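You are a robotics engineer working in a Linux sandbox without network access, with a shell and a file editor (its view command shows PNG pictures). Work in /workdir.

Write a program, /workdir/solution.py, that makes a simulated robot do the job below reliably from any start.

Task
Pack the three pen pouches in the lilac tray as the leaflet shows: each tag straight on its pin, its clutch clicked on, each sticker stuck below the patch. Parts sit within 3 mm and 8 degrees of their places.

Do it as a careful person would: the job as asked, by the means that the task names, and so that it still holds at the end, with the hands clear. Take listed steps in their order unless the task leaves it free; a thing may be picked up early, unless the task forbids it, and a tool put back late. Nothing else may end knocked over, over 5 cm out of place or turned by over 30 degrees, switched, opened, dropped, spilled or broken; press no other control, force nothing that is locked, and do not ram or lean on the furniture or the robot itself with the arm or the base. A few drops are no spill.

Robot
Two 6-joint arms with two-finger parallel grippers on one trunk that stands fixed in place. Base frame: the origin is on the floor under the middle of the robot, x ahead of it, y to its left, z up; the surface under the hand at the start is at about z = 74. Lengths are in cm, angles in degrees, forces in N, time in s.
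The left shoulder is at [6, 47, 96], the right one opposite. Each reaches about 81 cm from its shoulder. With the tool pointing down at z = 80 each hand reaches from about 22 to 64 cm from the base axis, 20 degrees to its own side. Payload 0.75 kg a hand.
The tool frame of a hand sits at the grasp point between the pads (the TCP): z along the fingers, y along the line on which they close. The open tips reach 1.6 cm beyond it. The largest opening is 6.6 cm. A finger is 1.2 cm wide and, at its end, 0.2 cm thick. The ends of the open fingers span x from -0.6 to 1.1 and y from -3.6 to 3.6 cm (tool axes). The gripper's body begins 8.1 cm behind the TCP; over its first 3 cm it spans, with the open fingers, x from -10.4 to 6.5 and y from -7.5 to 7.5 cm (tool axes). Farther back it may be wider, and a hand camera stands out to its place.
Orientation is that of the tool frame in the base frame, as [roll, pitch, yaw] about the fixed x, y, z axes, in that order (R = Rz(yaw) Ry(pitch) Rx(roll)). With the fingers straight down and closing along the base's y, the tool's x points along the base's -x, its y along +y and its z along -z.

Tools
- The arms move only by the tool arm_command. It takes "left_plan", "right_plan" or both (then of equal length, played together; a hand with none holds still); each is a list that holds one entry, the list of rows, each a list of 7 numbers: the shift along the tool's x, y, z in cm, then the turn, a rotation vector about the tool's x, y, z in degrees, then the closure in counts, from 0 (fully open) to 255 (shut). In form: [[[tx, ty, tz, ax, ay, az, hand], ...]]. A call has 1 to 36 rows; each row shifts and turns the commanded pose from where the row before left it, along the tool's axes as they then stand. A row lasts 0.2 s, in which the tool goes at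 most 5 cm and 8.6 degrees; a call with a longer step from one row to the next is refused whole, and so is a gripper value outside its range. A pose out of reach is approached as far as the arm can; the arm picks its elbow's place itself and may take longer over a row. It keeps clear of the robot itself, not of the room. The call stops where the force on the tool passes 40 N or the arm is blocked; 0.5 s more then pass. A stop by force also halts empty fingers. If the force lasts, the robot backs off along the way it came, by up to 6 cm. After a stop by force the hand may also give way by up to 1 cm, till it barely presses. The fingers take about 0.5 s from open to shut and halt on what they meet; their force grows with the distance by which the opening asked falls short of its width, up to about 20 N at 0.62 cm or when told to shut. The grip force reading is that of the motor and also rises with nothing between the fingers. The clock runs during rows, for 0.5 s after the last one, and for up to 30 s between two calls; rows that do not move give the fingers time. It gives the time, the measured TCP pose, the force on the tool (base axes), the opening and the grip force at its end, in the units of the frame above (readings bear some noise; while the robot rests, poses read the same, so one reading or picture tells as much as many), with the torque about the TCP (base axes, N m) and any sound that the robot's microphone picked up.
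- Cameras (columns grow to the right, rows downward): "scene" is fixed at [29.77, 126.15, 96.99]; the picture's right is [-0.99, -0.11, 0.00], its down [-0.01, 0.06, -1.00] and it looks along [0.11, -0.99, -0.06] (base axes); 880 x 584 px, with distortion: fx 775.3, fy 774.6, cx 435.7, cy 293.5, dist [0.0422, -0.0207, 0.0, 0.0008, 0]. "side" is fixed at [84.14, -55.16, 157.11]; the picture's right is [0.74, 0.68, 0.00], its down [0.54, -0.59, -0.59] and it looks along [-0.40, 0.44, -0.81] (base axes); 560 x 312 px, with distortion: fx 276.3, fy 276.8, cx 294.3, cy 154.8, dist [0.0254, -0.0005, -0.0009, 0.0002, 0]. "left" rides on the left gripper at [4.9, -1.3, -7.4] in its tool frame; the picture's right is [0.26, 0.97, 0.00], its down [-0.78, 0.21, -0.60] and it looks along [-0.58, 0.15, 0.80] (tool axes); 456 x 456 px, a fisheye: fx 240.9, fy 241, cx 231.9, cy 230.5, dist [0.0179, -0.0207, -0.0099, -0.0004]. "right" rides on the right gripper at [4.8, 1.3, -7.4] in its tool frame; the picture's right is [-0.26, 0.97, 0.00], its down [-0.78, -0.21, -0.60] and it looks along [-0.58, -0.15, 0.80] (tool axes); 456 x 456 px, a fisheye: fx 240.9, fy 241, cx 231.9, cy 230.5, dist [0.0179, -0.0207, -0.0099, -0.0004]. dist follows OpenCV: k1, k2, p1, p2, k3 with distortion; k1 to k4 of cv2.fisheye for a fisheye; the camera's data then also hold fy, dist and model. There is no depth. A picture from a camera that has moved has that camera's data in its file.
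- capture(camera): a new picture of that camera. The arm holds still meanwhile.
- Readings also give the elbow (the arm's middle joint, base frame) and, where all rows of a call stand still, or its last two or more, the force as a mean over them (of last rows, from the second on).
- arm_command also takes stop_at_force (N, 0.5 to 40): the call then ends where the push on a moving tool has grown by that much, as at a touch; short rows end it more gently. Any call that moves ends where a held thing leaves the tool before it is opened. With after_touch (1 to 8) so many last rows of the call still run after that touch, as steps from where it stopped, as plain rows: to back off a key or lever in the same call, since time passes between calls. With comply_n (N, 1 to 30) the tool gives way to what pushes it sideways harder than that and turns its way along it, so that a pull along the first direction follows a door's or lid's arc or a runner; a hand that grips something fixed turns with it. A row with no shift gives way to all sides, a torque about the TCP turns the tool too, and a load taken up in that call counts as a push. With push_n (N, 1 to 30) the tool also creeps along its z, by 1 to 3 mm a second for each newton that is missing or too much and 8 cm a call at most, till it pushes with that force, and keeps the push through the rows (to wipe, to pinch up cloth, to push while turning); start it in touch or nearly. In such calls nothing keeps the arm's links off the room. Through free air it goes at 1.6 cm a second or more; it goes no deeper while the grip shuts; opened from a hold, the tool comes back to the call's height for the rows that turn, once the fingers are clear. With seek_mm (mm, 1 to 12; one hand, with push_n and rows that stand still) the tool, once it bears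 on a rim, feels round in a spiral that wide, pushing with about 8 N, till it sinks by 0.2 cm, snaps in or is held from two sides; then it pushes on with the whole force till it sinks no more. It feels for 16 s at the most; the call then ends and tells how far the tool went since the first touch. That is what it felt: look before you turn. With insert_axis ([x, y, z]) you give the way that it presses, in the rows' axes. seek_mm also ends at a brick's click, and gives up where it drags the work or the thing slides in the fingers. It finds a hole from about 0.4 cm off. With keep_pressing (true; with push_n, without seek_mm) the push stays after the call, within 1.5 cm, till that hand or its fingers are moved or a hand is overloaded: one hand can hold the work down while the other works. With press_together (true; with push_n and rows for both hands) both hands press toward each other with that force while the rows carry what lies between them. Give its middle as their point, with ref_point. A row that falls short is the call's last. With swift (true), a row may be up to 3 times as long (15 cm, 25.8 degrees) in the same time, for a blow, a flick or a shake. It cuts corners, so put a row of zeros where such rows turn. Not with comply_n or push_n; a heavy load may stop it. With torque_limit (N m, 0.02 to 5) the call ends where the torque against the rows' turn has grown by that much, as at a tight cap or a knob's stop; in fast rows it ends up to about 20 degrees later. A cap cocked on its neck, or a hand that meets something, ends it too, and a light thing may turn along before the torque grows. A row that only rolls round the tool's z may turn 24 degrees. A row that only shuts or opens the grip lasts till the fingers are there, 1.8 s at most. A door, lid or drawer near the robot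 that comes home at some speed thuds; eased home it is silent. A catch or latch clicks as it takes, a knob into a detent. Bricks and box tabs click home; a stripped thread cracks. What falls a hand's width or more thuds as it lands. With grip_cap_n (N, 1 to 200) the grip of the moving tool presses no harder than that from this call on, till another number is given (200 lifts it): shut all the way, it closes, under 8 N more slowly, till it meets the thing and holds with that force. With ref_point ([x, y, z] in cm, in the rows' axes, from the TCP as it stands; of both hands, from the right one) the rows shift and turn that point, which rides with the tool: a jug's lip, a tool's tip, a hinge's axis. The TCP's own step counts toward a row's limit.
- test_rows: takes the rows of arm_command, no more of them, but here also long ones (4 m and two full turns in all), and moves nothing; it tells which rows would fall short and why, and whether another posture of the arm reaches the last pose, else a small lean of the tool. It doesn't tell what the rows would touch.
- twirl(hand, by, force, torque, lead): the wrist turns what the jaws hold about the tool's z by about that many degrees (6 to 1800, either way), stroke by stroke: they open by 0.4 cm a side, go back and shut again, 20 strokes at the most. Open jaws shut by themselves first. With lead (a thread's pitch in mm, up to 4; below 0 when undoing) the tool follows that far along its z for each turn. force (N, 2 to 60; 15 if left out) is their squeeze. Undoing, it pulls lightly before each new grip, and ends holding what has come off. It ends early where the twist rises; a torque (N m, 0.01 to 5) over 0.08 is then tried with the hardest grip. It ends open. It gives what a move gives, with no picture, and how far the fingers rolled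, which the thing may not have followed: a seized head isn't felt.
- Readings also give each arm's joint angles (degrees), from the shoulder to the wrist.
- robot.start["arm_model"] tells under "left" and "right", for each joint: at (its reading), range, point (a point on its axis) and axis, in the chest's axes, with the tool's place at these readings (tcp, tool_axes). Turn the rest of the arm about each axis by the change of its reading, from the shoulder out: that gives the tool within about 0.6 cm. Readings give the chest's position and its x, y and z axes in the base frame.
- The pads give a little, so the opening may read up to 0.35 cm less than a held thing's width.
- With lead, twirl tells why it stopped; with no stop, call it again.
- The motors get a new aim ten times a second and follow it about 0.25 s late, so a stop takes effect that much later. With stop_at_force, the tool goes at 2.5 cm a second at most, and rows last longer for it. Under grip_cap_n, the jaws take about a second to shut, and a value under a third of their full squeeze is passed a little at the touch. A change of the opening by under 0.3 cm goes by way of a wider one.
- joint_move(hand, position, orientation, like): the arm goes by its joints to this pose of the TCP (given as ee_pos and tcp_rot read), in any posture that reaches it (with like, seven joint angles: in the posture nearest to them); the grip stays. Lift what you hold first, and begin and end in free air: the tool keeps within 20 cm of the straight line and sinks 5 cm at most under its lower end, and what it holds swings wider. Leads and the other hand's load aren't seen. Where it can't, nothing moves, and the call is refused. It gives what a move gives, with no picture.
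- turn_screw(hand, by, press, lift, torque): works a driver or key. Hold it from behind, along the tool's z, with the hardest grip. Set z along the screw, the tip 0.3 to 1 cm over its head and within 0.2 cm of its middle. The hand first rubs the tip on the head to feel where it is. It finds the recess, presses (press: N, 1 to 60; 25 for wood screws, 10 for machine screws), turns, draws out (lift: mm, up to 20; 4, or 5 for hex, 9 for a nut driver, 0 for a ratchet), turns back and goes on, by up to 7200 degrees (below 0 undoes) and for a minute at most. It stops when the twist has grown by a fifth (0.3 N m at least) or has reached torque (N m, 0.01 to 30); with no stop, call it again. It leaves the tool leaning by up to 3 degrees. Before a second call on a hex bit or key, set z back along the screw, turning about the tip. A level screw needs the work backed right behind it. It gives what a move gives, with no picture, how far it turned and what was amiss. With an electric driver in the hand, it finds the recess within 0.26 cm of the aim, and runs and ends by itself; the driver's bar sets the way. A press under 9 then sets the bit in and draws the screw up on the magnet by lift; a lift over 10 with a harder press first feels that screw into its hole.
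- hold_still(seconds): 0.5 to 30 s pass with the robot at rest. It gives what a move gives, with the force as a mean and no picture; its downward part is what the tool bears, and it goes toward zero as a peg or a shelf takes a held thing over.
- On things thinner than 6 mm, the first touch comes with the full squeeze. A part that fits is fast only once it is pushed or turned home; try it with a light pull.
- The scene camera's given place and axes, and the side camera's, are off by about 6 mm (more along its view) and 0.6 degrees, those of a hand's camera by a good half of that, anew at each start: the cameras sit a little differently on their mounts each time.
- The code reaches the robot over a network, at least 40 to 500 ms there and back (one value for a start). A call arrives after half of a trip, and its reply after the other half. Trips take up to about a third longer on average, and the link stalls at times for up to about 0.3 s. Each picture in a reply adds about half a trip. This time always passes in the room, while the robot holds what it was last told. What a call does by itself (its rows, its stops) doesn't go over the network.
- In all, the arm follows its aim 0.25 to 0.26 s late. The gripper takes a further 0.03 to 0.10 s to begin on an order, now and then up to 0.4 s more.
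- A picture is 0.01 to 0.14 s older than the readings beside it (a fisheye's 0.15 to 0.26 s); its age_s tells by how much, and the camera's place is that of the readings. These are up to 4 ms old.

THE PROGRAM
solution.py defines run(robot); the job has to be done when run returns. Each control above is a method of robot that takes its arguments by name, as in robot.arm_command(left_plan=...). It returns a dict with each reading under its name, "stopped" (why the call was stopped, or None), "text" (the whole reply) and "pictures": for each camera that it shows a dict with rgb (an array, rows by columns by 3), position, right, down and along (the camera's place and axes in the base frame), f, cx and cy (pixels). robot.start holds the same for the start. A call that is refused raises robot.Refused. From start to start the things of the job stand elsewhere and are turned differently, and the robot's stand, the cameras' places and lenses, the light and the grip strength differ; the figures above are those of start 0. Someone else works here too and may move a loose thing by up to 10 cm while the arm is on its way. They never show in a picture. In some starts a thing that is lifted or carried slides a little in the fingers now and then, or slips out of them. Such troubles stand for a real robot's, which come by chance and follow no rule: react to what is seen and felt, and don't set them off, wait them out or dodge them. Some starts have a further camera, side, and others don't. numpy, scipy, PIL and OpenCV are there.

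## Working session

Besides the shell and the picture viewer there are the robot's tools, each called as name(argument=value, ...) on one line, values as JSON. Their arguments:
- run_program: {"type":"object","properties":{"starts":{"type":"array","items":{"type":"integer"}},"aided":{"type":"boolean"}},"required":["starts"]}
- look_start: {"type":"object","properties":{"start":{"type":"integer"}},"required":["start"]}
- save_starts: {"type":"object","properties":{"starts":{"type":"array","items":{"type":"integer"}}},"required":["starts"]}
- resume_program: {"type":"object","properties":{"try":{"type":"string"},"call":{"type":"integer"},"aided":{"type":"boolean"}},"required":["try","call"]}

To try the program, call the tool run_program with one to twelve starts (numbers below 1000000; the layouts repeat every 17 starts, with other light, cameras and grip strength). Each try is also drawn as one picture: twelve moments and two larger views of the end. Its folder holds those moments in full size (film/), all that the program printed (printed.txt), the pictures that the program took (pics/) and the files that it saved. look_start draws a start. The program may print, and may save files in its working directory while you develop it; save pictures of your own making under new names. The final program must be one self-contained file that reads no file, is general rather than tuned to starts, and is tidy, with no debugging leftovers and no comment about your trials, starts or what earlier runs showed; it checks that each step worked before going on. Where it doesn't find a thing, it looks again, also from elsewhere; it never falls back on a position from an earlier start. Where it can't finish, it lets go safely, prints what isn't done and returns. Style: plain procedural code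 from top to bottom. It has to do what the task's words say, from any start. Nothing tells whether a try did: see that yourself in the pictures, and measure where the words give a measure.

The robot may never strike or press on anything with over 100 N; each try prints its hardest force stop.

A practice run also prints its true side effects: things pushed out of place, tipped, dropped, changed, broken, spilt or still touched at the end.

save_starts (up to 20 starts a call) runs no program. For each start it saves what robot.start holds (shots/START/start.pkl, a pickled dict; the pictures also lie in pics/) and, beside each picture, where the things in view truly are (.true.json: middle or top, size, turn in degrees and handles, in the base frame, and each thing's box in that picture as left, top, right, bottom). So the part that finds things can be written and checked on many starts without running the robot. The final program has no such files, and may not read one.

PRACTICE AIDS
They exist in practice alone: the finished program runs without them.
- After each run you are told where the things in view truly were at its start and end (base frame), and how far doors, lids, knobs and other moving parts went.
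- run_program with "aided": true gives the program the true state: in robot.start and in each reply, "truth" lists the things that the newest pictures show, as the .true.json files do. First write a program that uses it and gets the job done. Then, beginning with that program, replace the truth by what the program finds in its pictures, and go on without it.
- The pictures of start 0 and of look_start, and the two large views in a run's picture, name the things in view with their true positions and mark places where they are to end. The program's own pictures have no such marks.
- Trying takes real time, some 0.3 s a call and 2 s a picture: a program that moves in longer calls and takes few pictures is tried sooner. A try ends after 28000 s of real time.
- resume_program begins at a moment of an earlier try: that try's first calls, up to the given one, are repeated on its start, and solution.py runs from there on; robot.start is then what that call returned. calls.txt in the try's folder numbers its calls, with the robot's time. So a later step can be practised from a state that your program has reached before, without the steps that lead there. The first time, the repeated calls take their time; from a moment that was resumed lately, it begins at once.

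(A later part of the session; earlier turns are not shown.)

View /workdir/v/m0.png

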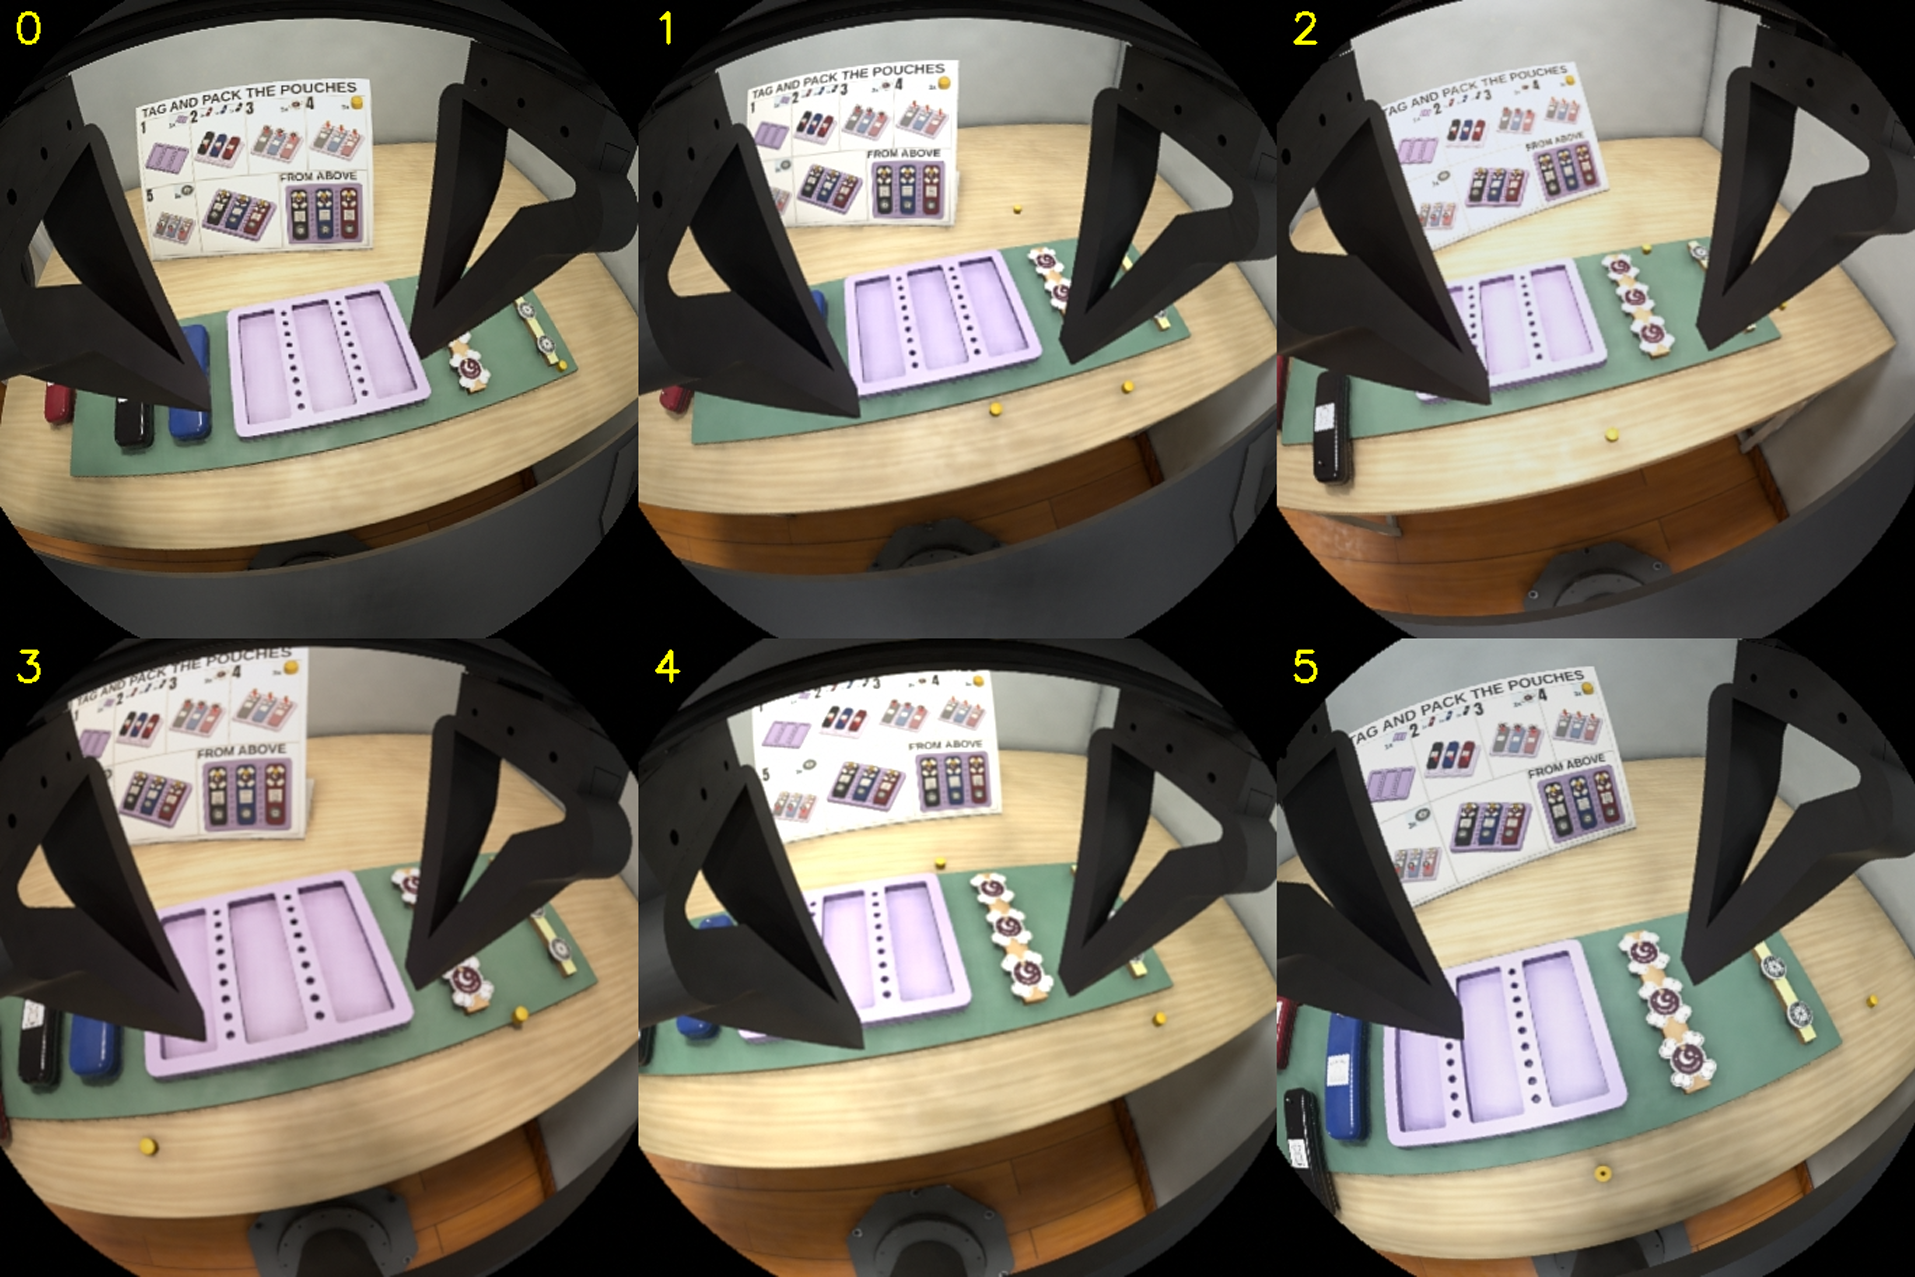

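View /workdir/v/m1.png

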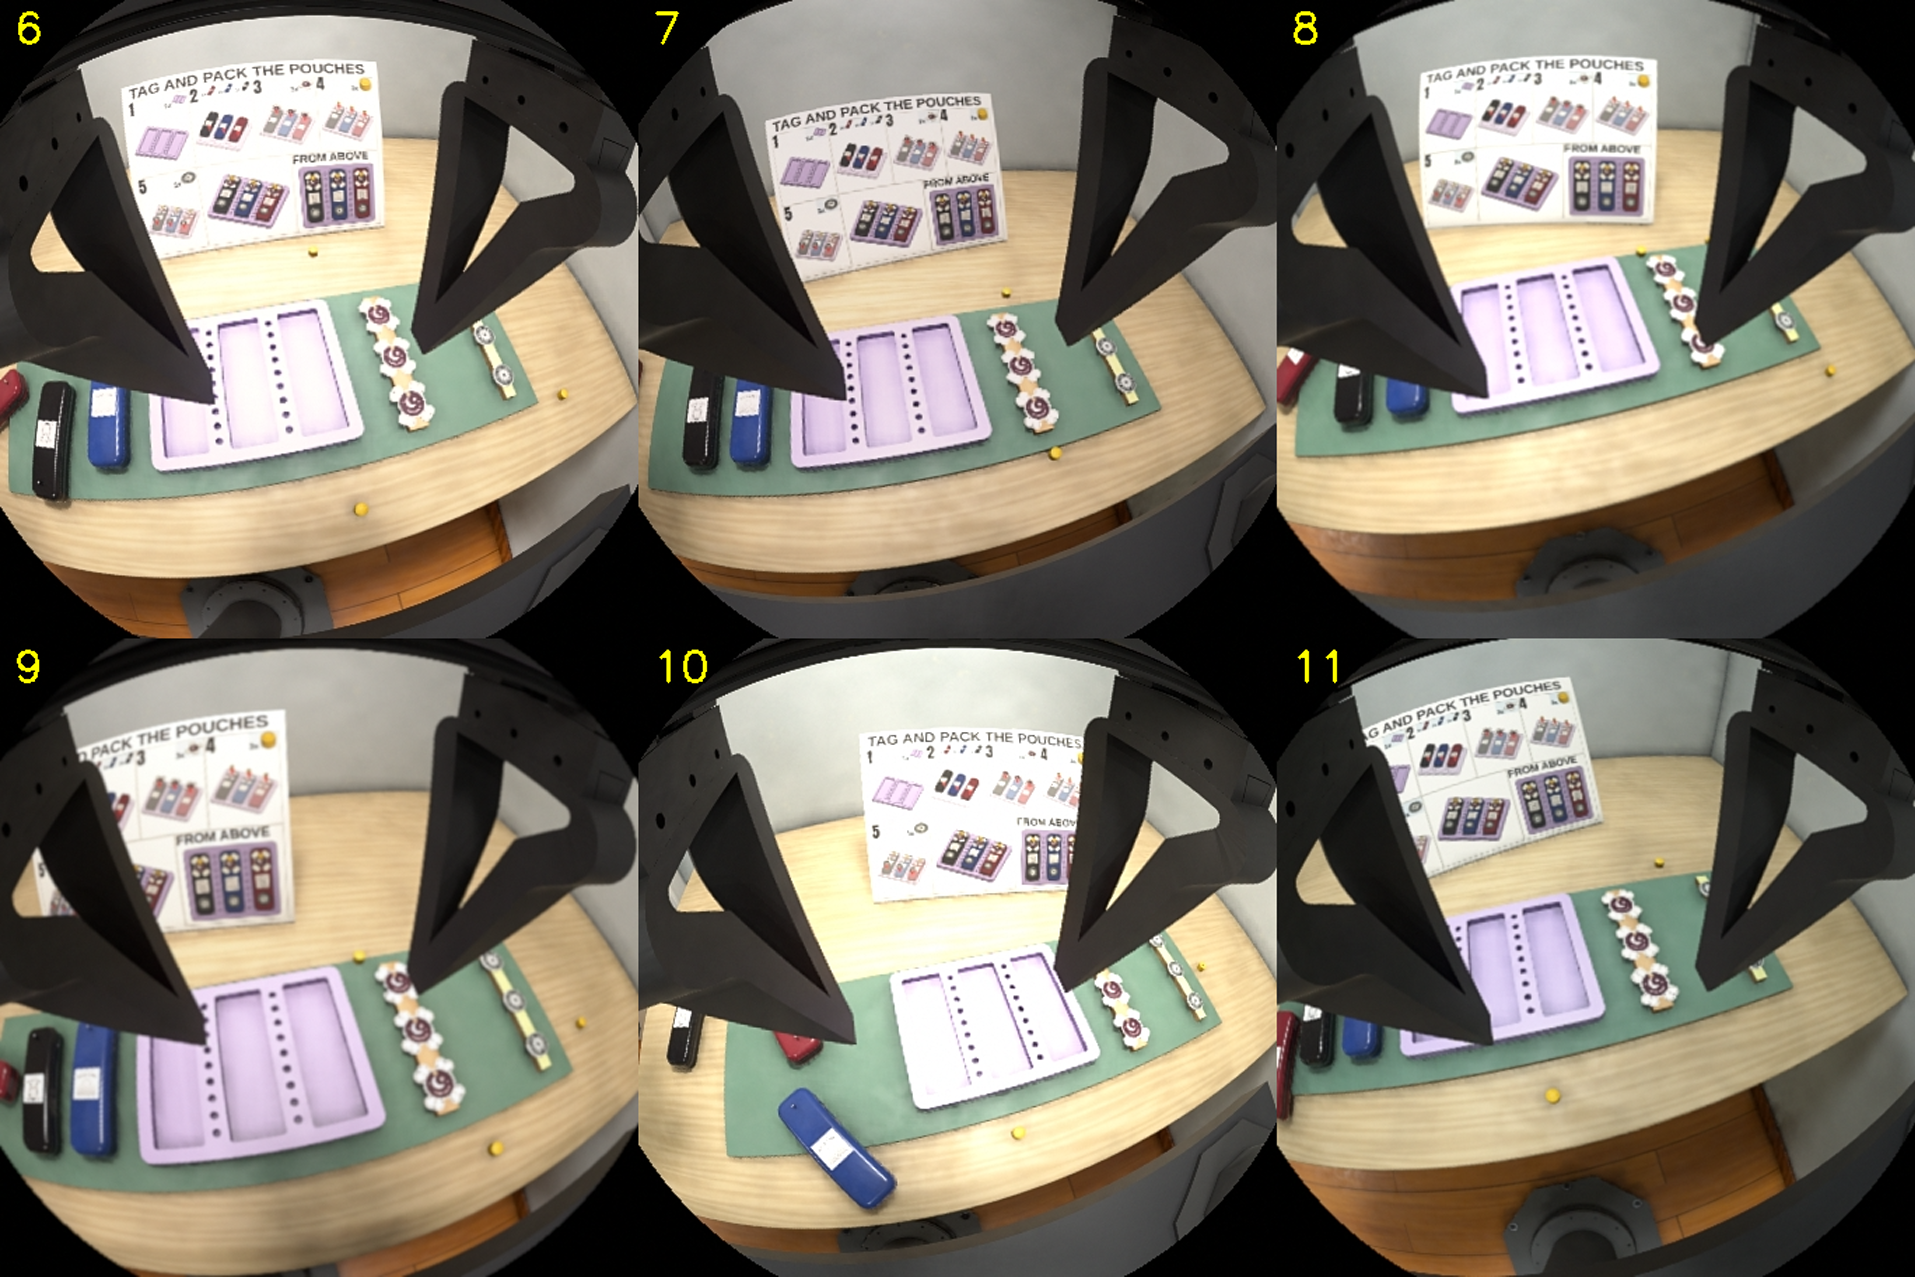

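View /workdir/v/m2.png

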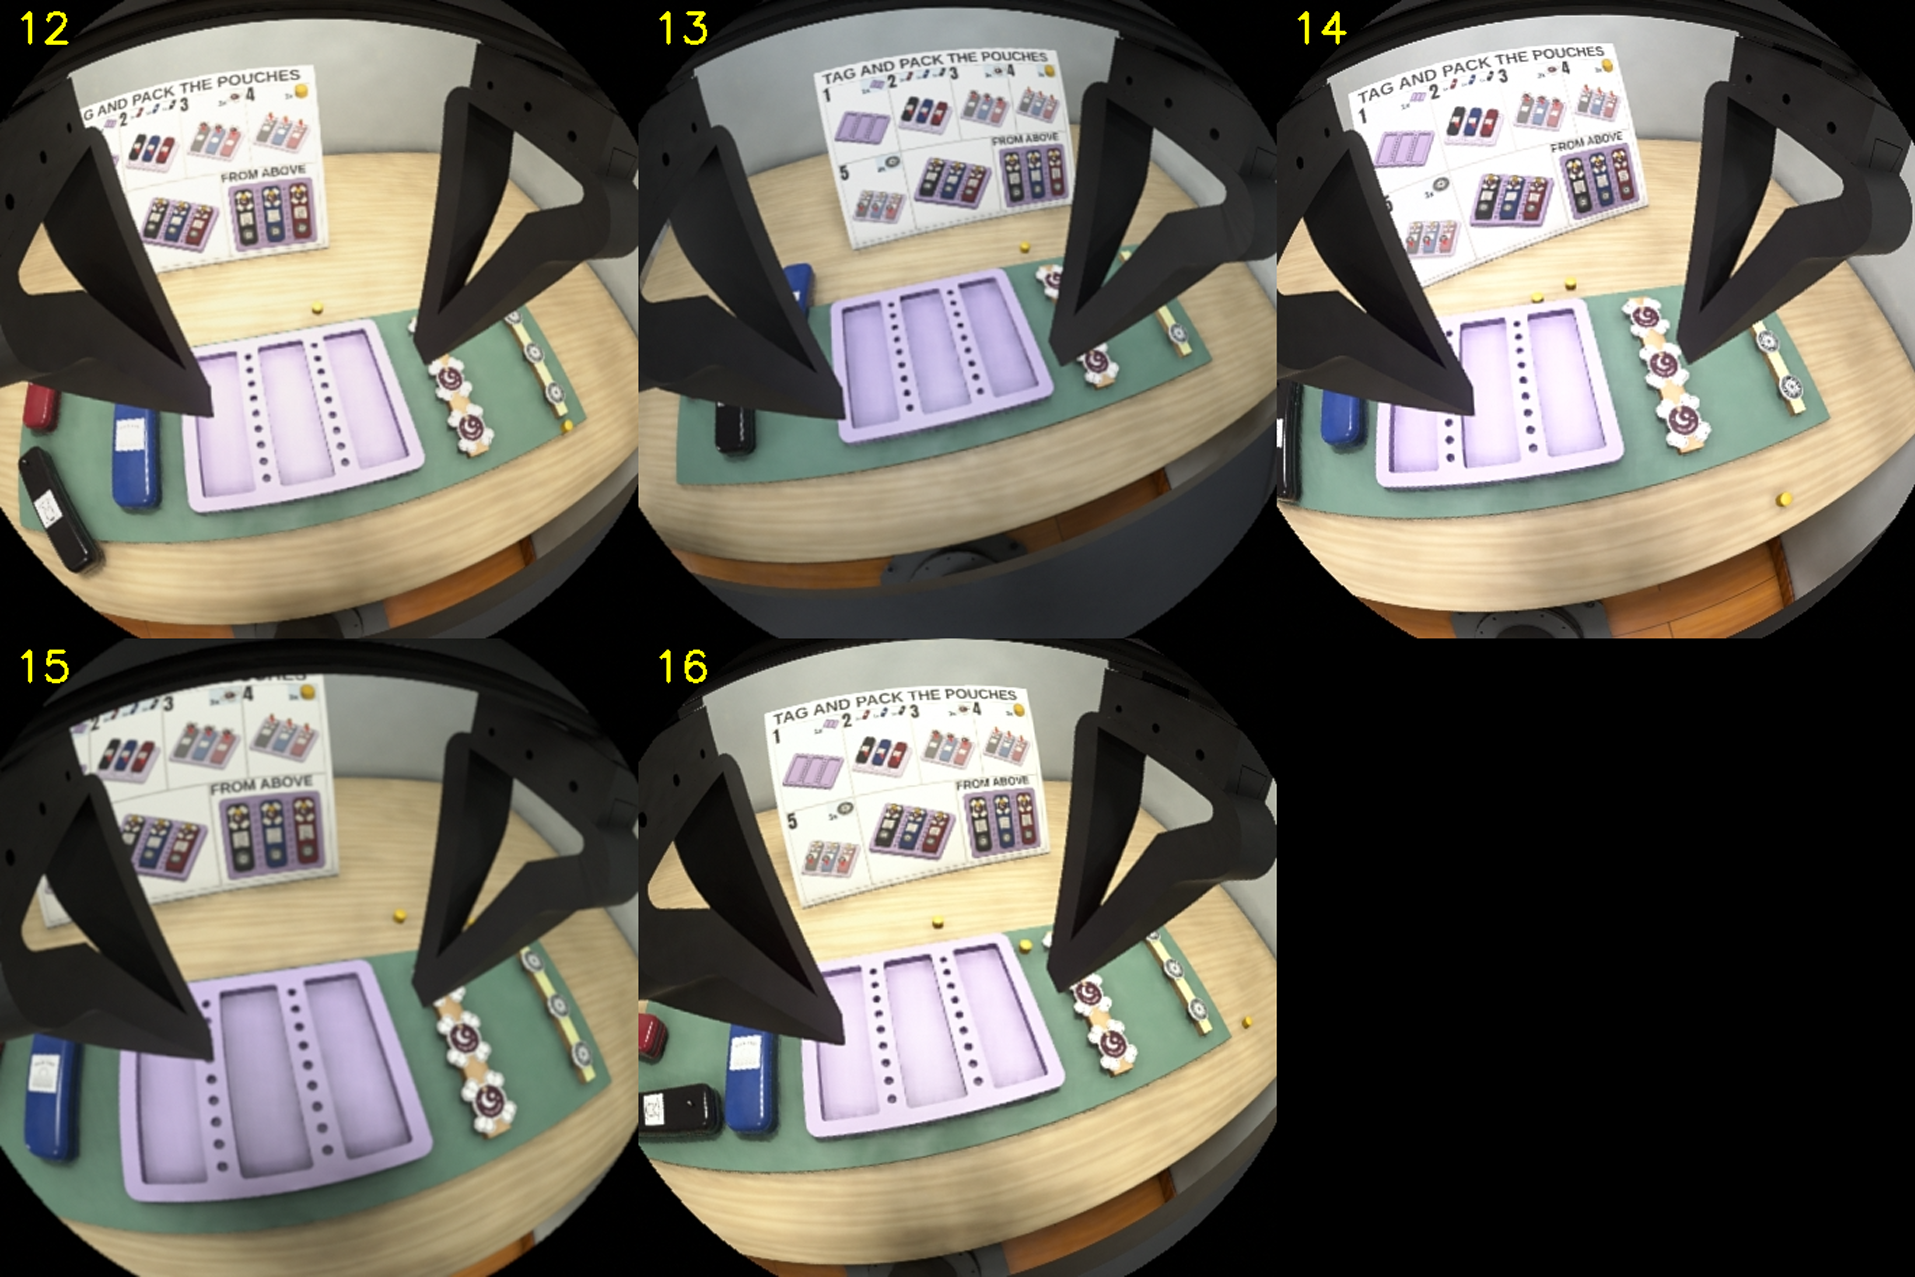

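```bash
cd /workdir; cat > solution.py <<'E'
import numpy as np, pickle, os, time
from scipy.spatial.transform import Rotation as Rot
def pose(r,h):
    return np.array(r[h+'_ee_pos']), Rot.from_euler('xyz',r[h+'_tcp_rot'],degrees=True).as_matrix()
def down(yaw=0,pitch=0):
    return Rot.from_euler('z',yaw,degrees=True).as_matrix()@Rot.from_euler('y',-pitch,degrees=True).as_matrix()@np.diag([-1.,1,-1])
def rows(p0,R0,p1,R1,g,step=3,ang=6):
    rv=Rot.from_matrix(R0.T@R1).as_rotvec(degrees=True)
    n=int(max(1,np.ceil(np.linalg.norm(p1-p0)/step),np.ceil(np.linalg.norm(rv)/ang)))
    out=[];R=R0
    for i in range(n):
        out.append([*map(float,R.T@(p1-p0)/n),*map(float,rv/n),g]); R=R@Rot.from_rotvec(rv/n,degrees=True).as_matrix()
    return out
def run(robot):
    print(os.getcwd(), os.path.exists('/workdir/tools'), [m for m in dir(robot) if not m.startswith('_')])
    r=robot.start; log=[]
    h='right'
    def show(r,t=''):
        print(t,r['time_s'],r[h+'_ee_pos'],r[h+'_tcp_rot'],r[h+'_wrist_force'],r[h+'_opening'],r[h+'_finger_force'],r['stopped'],list(r.get('pictures',{})))
    for i in range(2):
        r=robot.arm_command(right_plan=[[[0,0,0,0,0,0,0]]]); show(r,'zero')
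    print(r['text']); print(list(r))
    cp,cR=pose(r,h)
    def go(p,R,g=0,name=''):
        nonlocal cp,cR
        p=np.array(p,float)
        r=robot.arm_command(right_plan=[rows(cp,cR,p,R,g)]); cp,cR=p,R
        show(r,f'go {p}')
        r=robot.capture(camera='right'); show(r,'cap')
        log.append((name,r))
        return r
    go([50,-18,92],down(0,20),name='leaflet')
    go([58,-19,86],down(0,20),name='leaflet2')
    go([43,-12.5,92],down(0,-20),name='tray')
    go([43,-31.5,86],down(0,-20),name='tags')
    go([42.5,-31.5,80],down(0,0),name='tags')
    go([42.5,-31.5,79],down(0,-30),name='tags')
    go([42.5,-46.1,80],down(0,0),name='stick')
    go([42.5,-46.1,79],down(0,-30),name='stick')
    go([45.8,-39.8,80],down(0,0),name='clutch')
    go([45.8,-39.8,80],down(0,0),255,name='clutch')
    go([42,-31.5,86],down(0,0),0,name='x')
    go([42,-38,80],down(90,0),0,name='x')
    go([42,-10,88],down(0,0),0,name='x')
    pickle.dump(log,open('log.pkl','wb'))
E
```

```text
(no output)
```

run_program(starts=[0], aided=true)

```text
start 0: the program crashed; ended at 5 s after 4 calls; force stops 0; side effects: none; picture: runs/002_start0/film.png
truly, at the start (base frame, cm): black pen pouch middle [42.1, 14.0, 77.0], turned -88.0 degrees; small hang tag middle [35.9, -31.5, 76.2], turned -87.0 degrees; domed sticker middle [35.9, -46.1, 76.3], turned -90.0 degrees; blue pen pouch middle [42.5, 5.5, 77.0], turned -91.0 degrees; small hang tag middle [42.5, -31.5, 76.2], turned -94.0 degrees; domed sticker middle [42.5, -46.1, 76.3], turned -90.0 degrees; red pen pouch middle [47.0, 30.0, 76.1], turned -83.0 degrees; small hang tag middle [49.1, -31.5, 76.2], turned -88.0 degrees; domed sticker middle [49.1, -46.1, 76.3], turned -90.0 degrees; pin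 clutch middle [45.8, -39.8, 75.5], turned 151.0 degrees; pin clutch middle [31.9, -47.5, 75.5], turned 128.0 degrees; pin clutch middle [59.0, -52.7, 74.6], turned -105.0 degrees; lilac packing tray middle [43.3, -12.5, 75.7], turned -90.0 degrees; green work board middle [42.5, -12.5, 75.0], turned -90.0 degrees
truly, at the end (base frame, cm): black pen pouch middle [42.1, 14.0, 77.0], turned -88.0 degrees; small hang tag middle [35.9, -31.5, 76.2], turned -87.0 degrees; domed sticker middle [35.9, -46.1, 76.3], turned -90.0 degrees; blue pen pouch middle [42.5, 5.5, 77.0], turned -91.0 degrees; small hang tag middle [42.5, -31.5, 76.2], turned -94.0 degrees; domed sticker middle [42.5, -46.1, 76.3], turned -90.0 degrees; red pen pouch middle [47.0, 30.0, 76.1], turned -83.0 degrees; small hang tag middle [49.1, -31.5, 76.2], turned -88.0 degrees; domed sticker middle [49.1, -46.1, 76.3], turned -90.0 degrees; pin clutch middle [45.8, -39.8, 75.5], turned 151.0 degrees; pin clutch middle [31.9, -47.5, 75.5], turned 128.0 degrees; pin clutch middle [59.0, -52.7, 74.6], turned -105.0 degrees; lilac packing tray middle [43.3, -12.5, 75.7], turned -90.0 degrees; green work board middle [42.5, -12.5, 75.0], turned -90.0 degrees; tagging leaflet middle [76.0, -7.2, 87.3], turned -101.0 degrees; blue work board middle [53.0, -12.5, 53.1], turned -90.0 degrees
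/workdir/runs/002_start0 True ['Refused', 'start']
zero 1.3 [26.89, -10.7, 107.3] [-178.9, -0.6, -179.7] [-0.9, 0.5, -0.5] 6.6 0.0 None []
zero 2.2 [26.89, -10.7, 107.3] [-178.9, -0.6, -179.7] [-0.9, -0.1, -0.9] 6.6 0.1 None []
time_s: 2.2
left_ee_pos: [33.33, 11.77, 101.58]
left_tcp_rot: [178.9, -0.8, 179.8]
left_wrist_force: [-3.8, 4.4, -2.2]
left_mean force: [-4.11, 4.37, -2.1]
left_wrist_torque: [-0.08, -0.14, 0.03]
left_opening: 6.63
left_finger_force: 0.0
left_joint angles: [52.2, 18.3, 0.0, 73.7, 0.0, 89.4, 51.9]
left_elbow: [15.39, 34.97, 122.37]
right_ee_pos: [26.89, -10.7, 107.3]
right_tcp_rot: [-178.9, -0.6, -179.7]
right_wrist_force: [-0.9, -0.1, -0.9]
right_mean force: [-0.53, -0.35, 0.04]
right_wrist_torque: [0.02, -0.1, -0.06]
right_opening: 6.6
right_finger_force: 0.1
right_joint angles: [60.1, 12.9, 0.0, 70.8, 0.0, 97.6, 59.8]
right_elbow: [12.12, -36.05, 123.72]
right joints allow a turn about the tool's z of: [110.0, -230.0]
chest position: [0.01, -0.0, 95.99]
chest axes: [[1.0, 0.0, 0.0], [0.0, 1.0, 0.0], [0.0, 0.0, 1.0]]
['stopped', 'text', 'time_s', 'left_ee_pos', 'left_tcp_rot', 'left_wrist_force', 'left_mean force', 'left_wrist_torque', 'left_opening', 'left_finger_force', 'left_joint angles', 'left_elbow', 'right_ee_pos', 'right_tcp_rot', 'right_wrist_force', 'right_mean force', 'right_wrist_torque', 'right_opening', 'right_finger_force', 'right_joint angles', 'right_elbow', "right joints allow a turn about the tool's z of", 'chest position', 'chest axes', 'truth', 'pictures']
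go [ 50. -18.  92.] 4.8 [49.65, -17.88, 92.01] [179.7, 19.3, 179.6] [-9.0, -6.9, -0.4] 6.6 0.0 None []
Traceback (most recent call last):
  File "solution.py", line 32, in run
    go([50,-18,92],down(0,20),name='leaflet')
    ~~^^^^^^^^^^^^^^^^^^^^^^^^^^^^^^^^^^^^^^^
  File "solution.py", line 29, in go
    r=robot.capture(camera='right'); show(r,'cap')
                                     ~~~~^^^^^^^^^
  File "solution.py", line 19, in show
    print(t,r['time_s'],r[h+'_ee_pos'],r[h+'_tcp_rot'],r[h+'_wrist_force'],r[h+'_opening'],r[h+'_finger_force'],r['stopped'],list(r.get('pictures',{})))
            ~^^^^^^^^^^
KeyError: 'time_s'
```

```bash
cd /workdir; sed -i "s/r=robot.capture(camera='right'); show(r,'cap')/c=robot.capture(camera='right'); r['pictures']=c['pictures']; r['ctext']=c['text']; r['ckeys']=list(c)/" solution.py; sed -i "s/    pickle.dump(log/    print(log[0][1]['ctext'],log[0][1]['ckeys']); pickle.dump(log/" solution.py
```

```text
(no output)
```

run_program(starts=[0], aided=true)

```text
start 0: the program ran to its end; ended at 32 s after 28 calls; force stops 0; side effects: none; picture: runs/003_start0/film.png
truly, at the start (base frame, cm): black pen pouch middle [42.1, 14.0, 77.0], turned -88.0 degrees; small hang tag middle [35.9, -31.5, 76.2], turned -87.0 degrees; domed sticker middle [35.9, -46.1, 76.3], turned -90.0 degrees; blue pen pouch middle [42.5, 5.5, 77.0], turned -91.0 degrees; small hang tag middle [42.5, -31.5, 76.2], turned -94.0 degrees; domed sticker middle [42.5, -46.1, 76.3], turned -90.0 degrees; red pen pouch middle [47.0, 30.0, 76.1], turned -83.0 degrees; small hang tag middle [49.1, -31.5, 76.2], turned -88.0 degrees; domed sticker middle [49.1, -46.1, 76.3], turned -90.0 degrees; pin clutch middle [45.8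, -39.8, 75.5], turned 151.0 degrees; pin clutch middle [31.9, -47.5, 75.5], turned 128.0 degrees; pin clutch middle [59.0, -52.7, 74.6], turned -105.0 degrees; lilac packing tray middle [43.3, -12.5, 75.7], turned -90.0 degrees; green work board middle [42.5, -12.5, 75.0], turned -90.0 degrees
truly, at the end (base frame, cm): black pen pouch middle [42.1, 14.0, 77.0], turned -89.0 degrees; small hang tag middle [35.9, -31.5, 76.2], turned -87.0 degrees; domed sticker middle [35.9, -46.1, 76.3], turned -90.0 degrees; blue pen pouch middle [42.5, 5.5, 77.0], turned -91.0 degrees; small hang tag middle [42.5, -31.5, 76.2], turned -94.0 degrees; domed sticker middle [42.5, -46.1, 76.3], turned -90.0 degrees; red pen pouch middle [47.0, 30.0, 76.1], turned -83.0 degrees; small hang tag middle [49.1, -31.5, 76.2], turned -88.0 degrees; domed sticker middle [49.1, -46.1, 76.3], turned -90.0 degrees; pin clutch middle [45.8, -39.8, 75.5], turned 151.0 degrees; pin clutch middle [31.9, -47.5, 75.5], turned 129.0 degrees; pin clutch middle [59.0, -52.7, 74.6], turned -105.0 degrees; lilac packing tray middle [43.3, -12.5, 75.7], turned -90.0 degrees; green work board middle [42.5, -12.5, 75.0], turned -90.0 degrees; tagging leaflet middle [76.0, -7.2, 87.3], turned -101.0 degrees; blue work board middle [53.0, -12.5, 53.1], turned -90.0 degrees
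ce: 0.0
left_joint angles: [52.2, 18.3, 0.0, 73.7, 0.0, 89.4, 51.9]
left_elbow: [15.39, 34.97, 122.37]
right_ee_pos: [26.89, -10.7, 107.3]
right_tcp_rot: [-178.9, -0.6, -179.7]
right_wrist_force: [-0.9, -0.1, -0.9]
right_mean force: [-0.53, -0.35, 0.04]
right_wrist_torque: [0.02, -0.1, -0.06]
right_opening: 6.6
right_finger_force: 0.1
right_joint angles: [60.1, 12.9, 0.0, 70.8, 0.0, 97.6, 59.8]
right_elbow: [12.12, -36.05, 123.72]
right joints allow a turn about the tool's z of: [110.0, -230.0]
chest position: [0.01, -0.0, 95.99]
chest axes: [[1.0, 0.0, 0.0], [0.0, 1.0, 0.0], [0.0, 0.0, 1.0]]
['stopped', 'text', 'time_s', 'left_ee_pos', 'left_tcp_rot', 'left_wrist_force', 'left_mean force', 'left_wrist_torque', 'left_opening', 'left_finger_force', 'left_joint angles', 'left_elbow', 'right_ee_pos', 'right_tcp_rot', 'right_wrist_force', 'right_mean force', 'right_wrist_torque', 'right_opening', 'right_finger_force', 'right_joint angles', 'right_elbow', "right joints allow a turn about the tool's z of", 'chest position', 'chest axes', 'truth', 'pictures']
go [ 50. -18.  92.] 4.8 [49.83, -17.83, 92.13] [179.3, 19.4, 179.5] [-6.0, -4.5, 0.8] 6.6 0.0 None []
go [ 58. -19.  86.] 6.6 [57.51, -18.91, 85.93] [179.6, 19.2, 179.8] [-12.1, -7.9, 0.6] 6.6 0.2 None []
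go [ 43.  -12.5  92. ] 8.8 [43.12, -12.62, 92.1] [179.9, -20.0, 180.0] [-14.3, -12.4, -1.8] 6.6 0.1 None []
go [ 43.  -31.5  86. ] 11.1 [42.86, -31.09, 85.44] [179.5, -21.0, 179.9] [11.3, 3.5, -2.9] 6.6 0.0 None []
go [ 42.5 -31.5  80. ] 12.8 [42.3, -31.14, 79.45] [179.4, -1.2, 179.9] [9.7, 2.2, -4.9] 6.6 0.2 None []
go [ 42.5 -31.5  79. ] 14.7 [42.18, -31.09, 79.14] [179.6, -29.9, -179.5] [-10.3, -2.6, 2.3] 6.6 0.0 None []
go [ 42.5 -46.1  80. ] 16.5 [42.32, -45.43, 79.37] [179.0, -1.3, 179.6] [9.2, 0.7, -4.8] 6.6 0.1 None []
go [ 42.5 -46.1  79. ] 18.6 [42.2, -45.43, 78.86] [178.6, -30.0, -179.0] [-9.4, -1.4, 2.6] 6.6 0.1 None []
go [ 45.8 -39.8  80. ] 20.5 [45.63, -39.56, 79.21] [178.9, -1.5, -179.9] [9.3, 0.6, -5.5] 6.6 0.1 None []
go [ 45.8 -39.8  80. ] 22.0 [45.54, -39.64, 79.29] [179.0, -1.1, -180.0] [2.3, -0.2, -3.1] 0.0 15.1 None []
go [ 42.  -31.5  86. ] 23.7 [41.58, -31.26, 85.08] [179.7, -1.3, -179.9] [2.7, -0.2, -4.8] 6.59 0.0 None []
go [ 42. -38.  80.] 27.6 [42.03, -37.32, 80.23] [-179.7, 0.9, -90.3] [1.0, 1.8, 3.0] 6.59 0.1 None []
go [ 42. -10.  88.] 31.5 [41.93, -10.24, 88.04] [179.7, -0.1, -179.7] [-9.8, -9.8, -0.7] 6.59 0.1 None []
taken ['stopped', 'text', 'taken', 'truth', 'pictures']
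```

```bash
cd /workdir; ls runs/003_start0 runs/003_start0/*/; head -8 runs/003_start0/calls.txt; cat > tools/mont.py <<'E'
import cv2,numpy as np,sys
def mont(ims,out,cols=3,sc=1.0,labels=None):
    o=[]
    for i,a in enumerate(ims):
        a=cv2.resize(np.ascontiguousarray(a),None,fx=sc,fy=sc,interpolation=cv2.INTER_CUBIC)
        cv2.putText(a,str(labels[i] if labels else i),(5,20),0,0.6,(0,255,255),2); o.append(a)
    H=max(a.shape[0] for a in o);W=max(a.shape[1] for a in o)
    o=[cv2.copyMakeBorder(a,0,H-a.shape[0],0,W-a.shape[1],0) for a in o]
    while len(o)%cols: o.append(o[0]*0)
    cv2.imwrite(out,np.vstack([np.hstack(o[i:i+cols]) for i in range(0,len(o),cols)]))
E
python3 -c "
import pickle,sys;sys.path.insert(0,'tools')
from mont import *
L=pickle.load(open('runs/003_start0/log.pkl','rb'))
I=[r['pictures']['right']['rgb'][::-1,::-1,::-1] for n,r in L]
mont(I[:2],'v/a.png',2,2)
mont([I[i] for i in (2,3,4,5,6,7)],'v/b.png',3,1.4)
mont([I[i] for i in (8,9,11,12)],'v/c.png',2,1.4)
"
```

```text
runs/003_start0:
calls.txt
film
film.png
log.pkl
pics
printed.txt
solution.py

runs/003_start0/film/:
00_0s.png
01_5s.png
02_5s.png
03_11s.png
04_11s.png
05_17s.png
06_17s.png
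07_22s.png
08_22s.png
09_28s.png
10_28s.png
11_32s.png

runs/003_start0/pics/:
000_left.json
000_left.png
000_right.json
000_right.png
000_scene.json
000_scene.png
000_side.json
000_side.png
004_right.json
004_right.png
007_right.json
007_right.png
009_right.json
009_right.png
012_right.json
012_right.png
014_right.json
014_right.png
016_right.json
016_right.png
019_right.json
019_right.png
021_right.json
021_right.png
023_right.json
023_right.png
026_right.json
026_right.png
028_right.json
028_right.png
031_right.json
031_right.png
033_right.json
033_right.png
1 1.3 s arm_command
2 2.2 s arm_command
3 4.8 s arm_command
4 5.0 s capture
5 6.6 s arm_command
6 6.7 s capture
7 8.8 s arm_command
8 9.0 s capture
```

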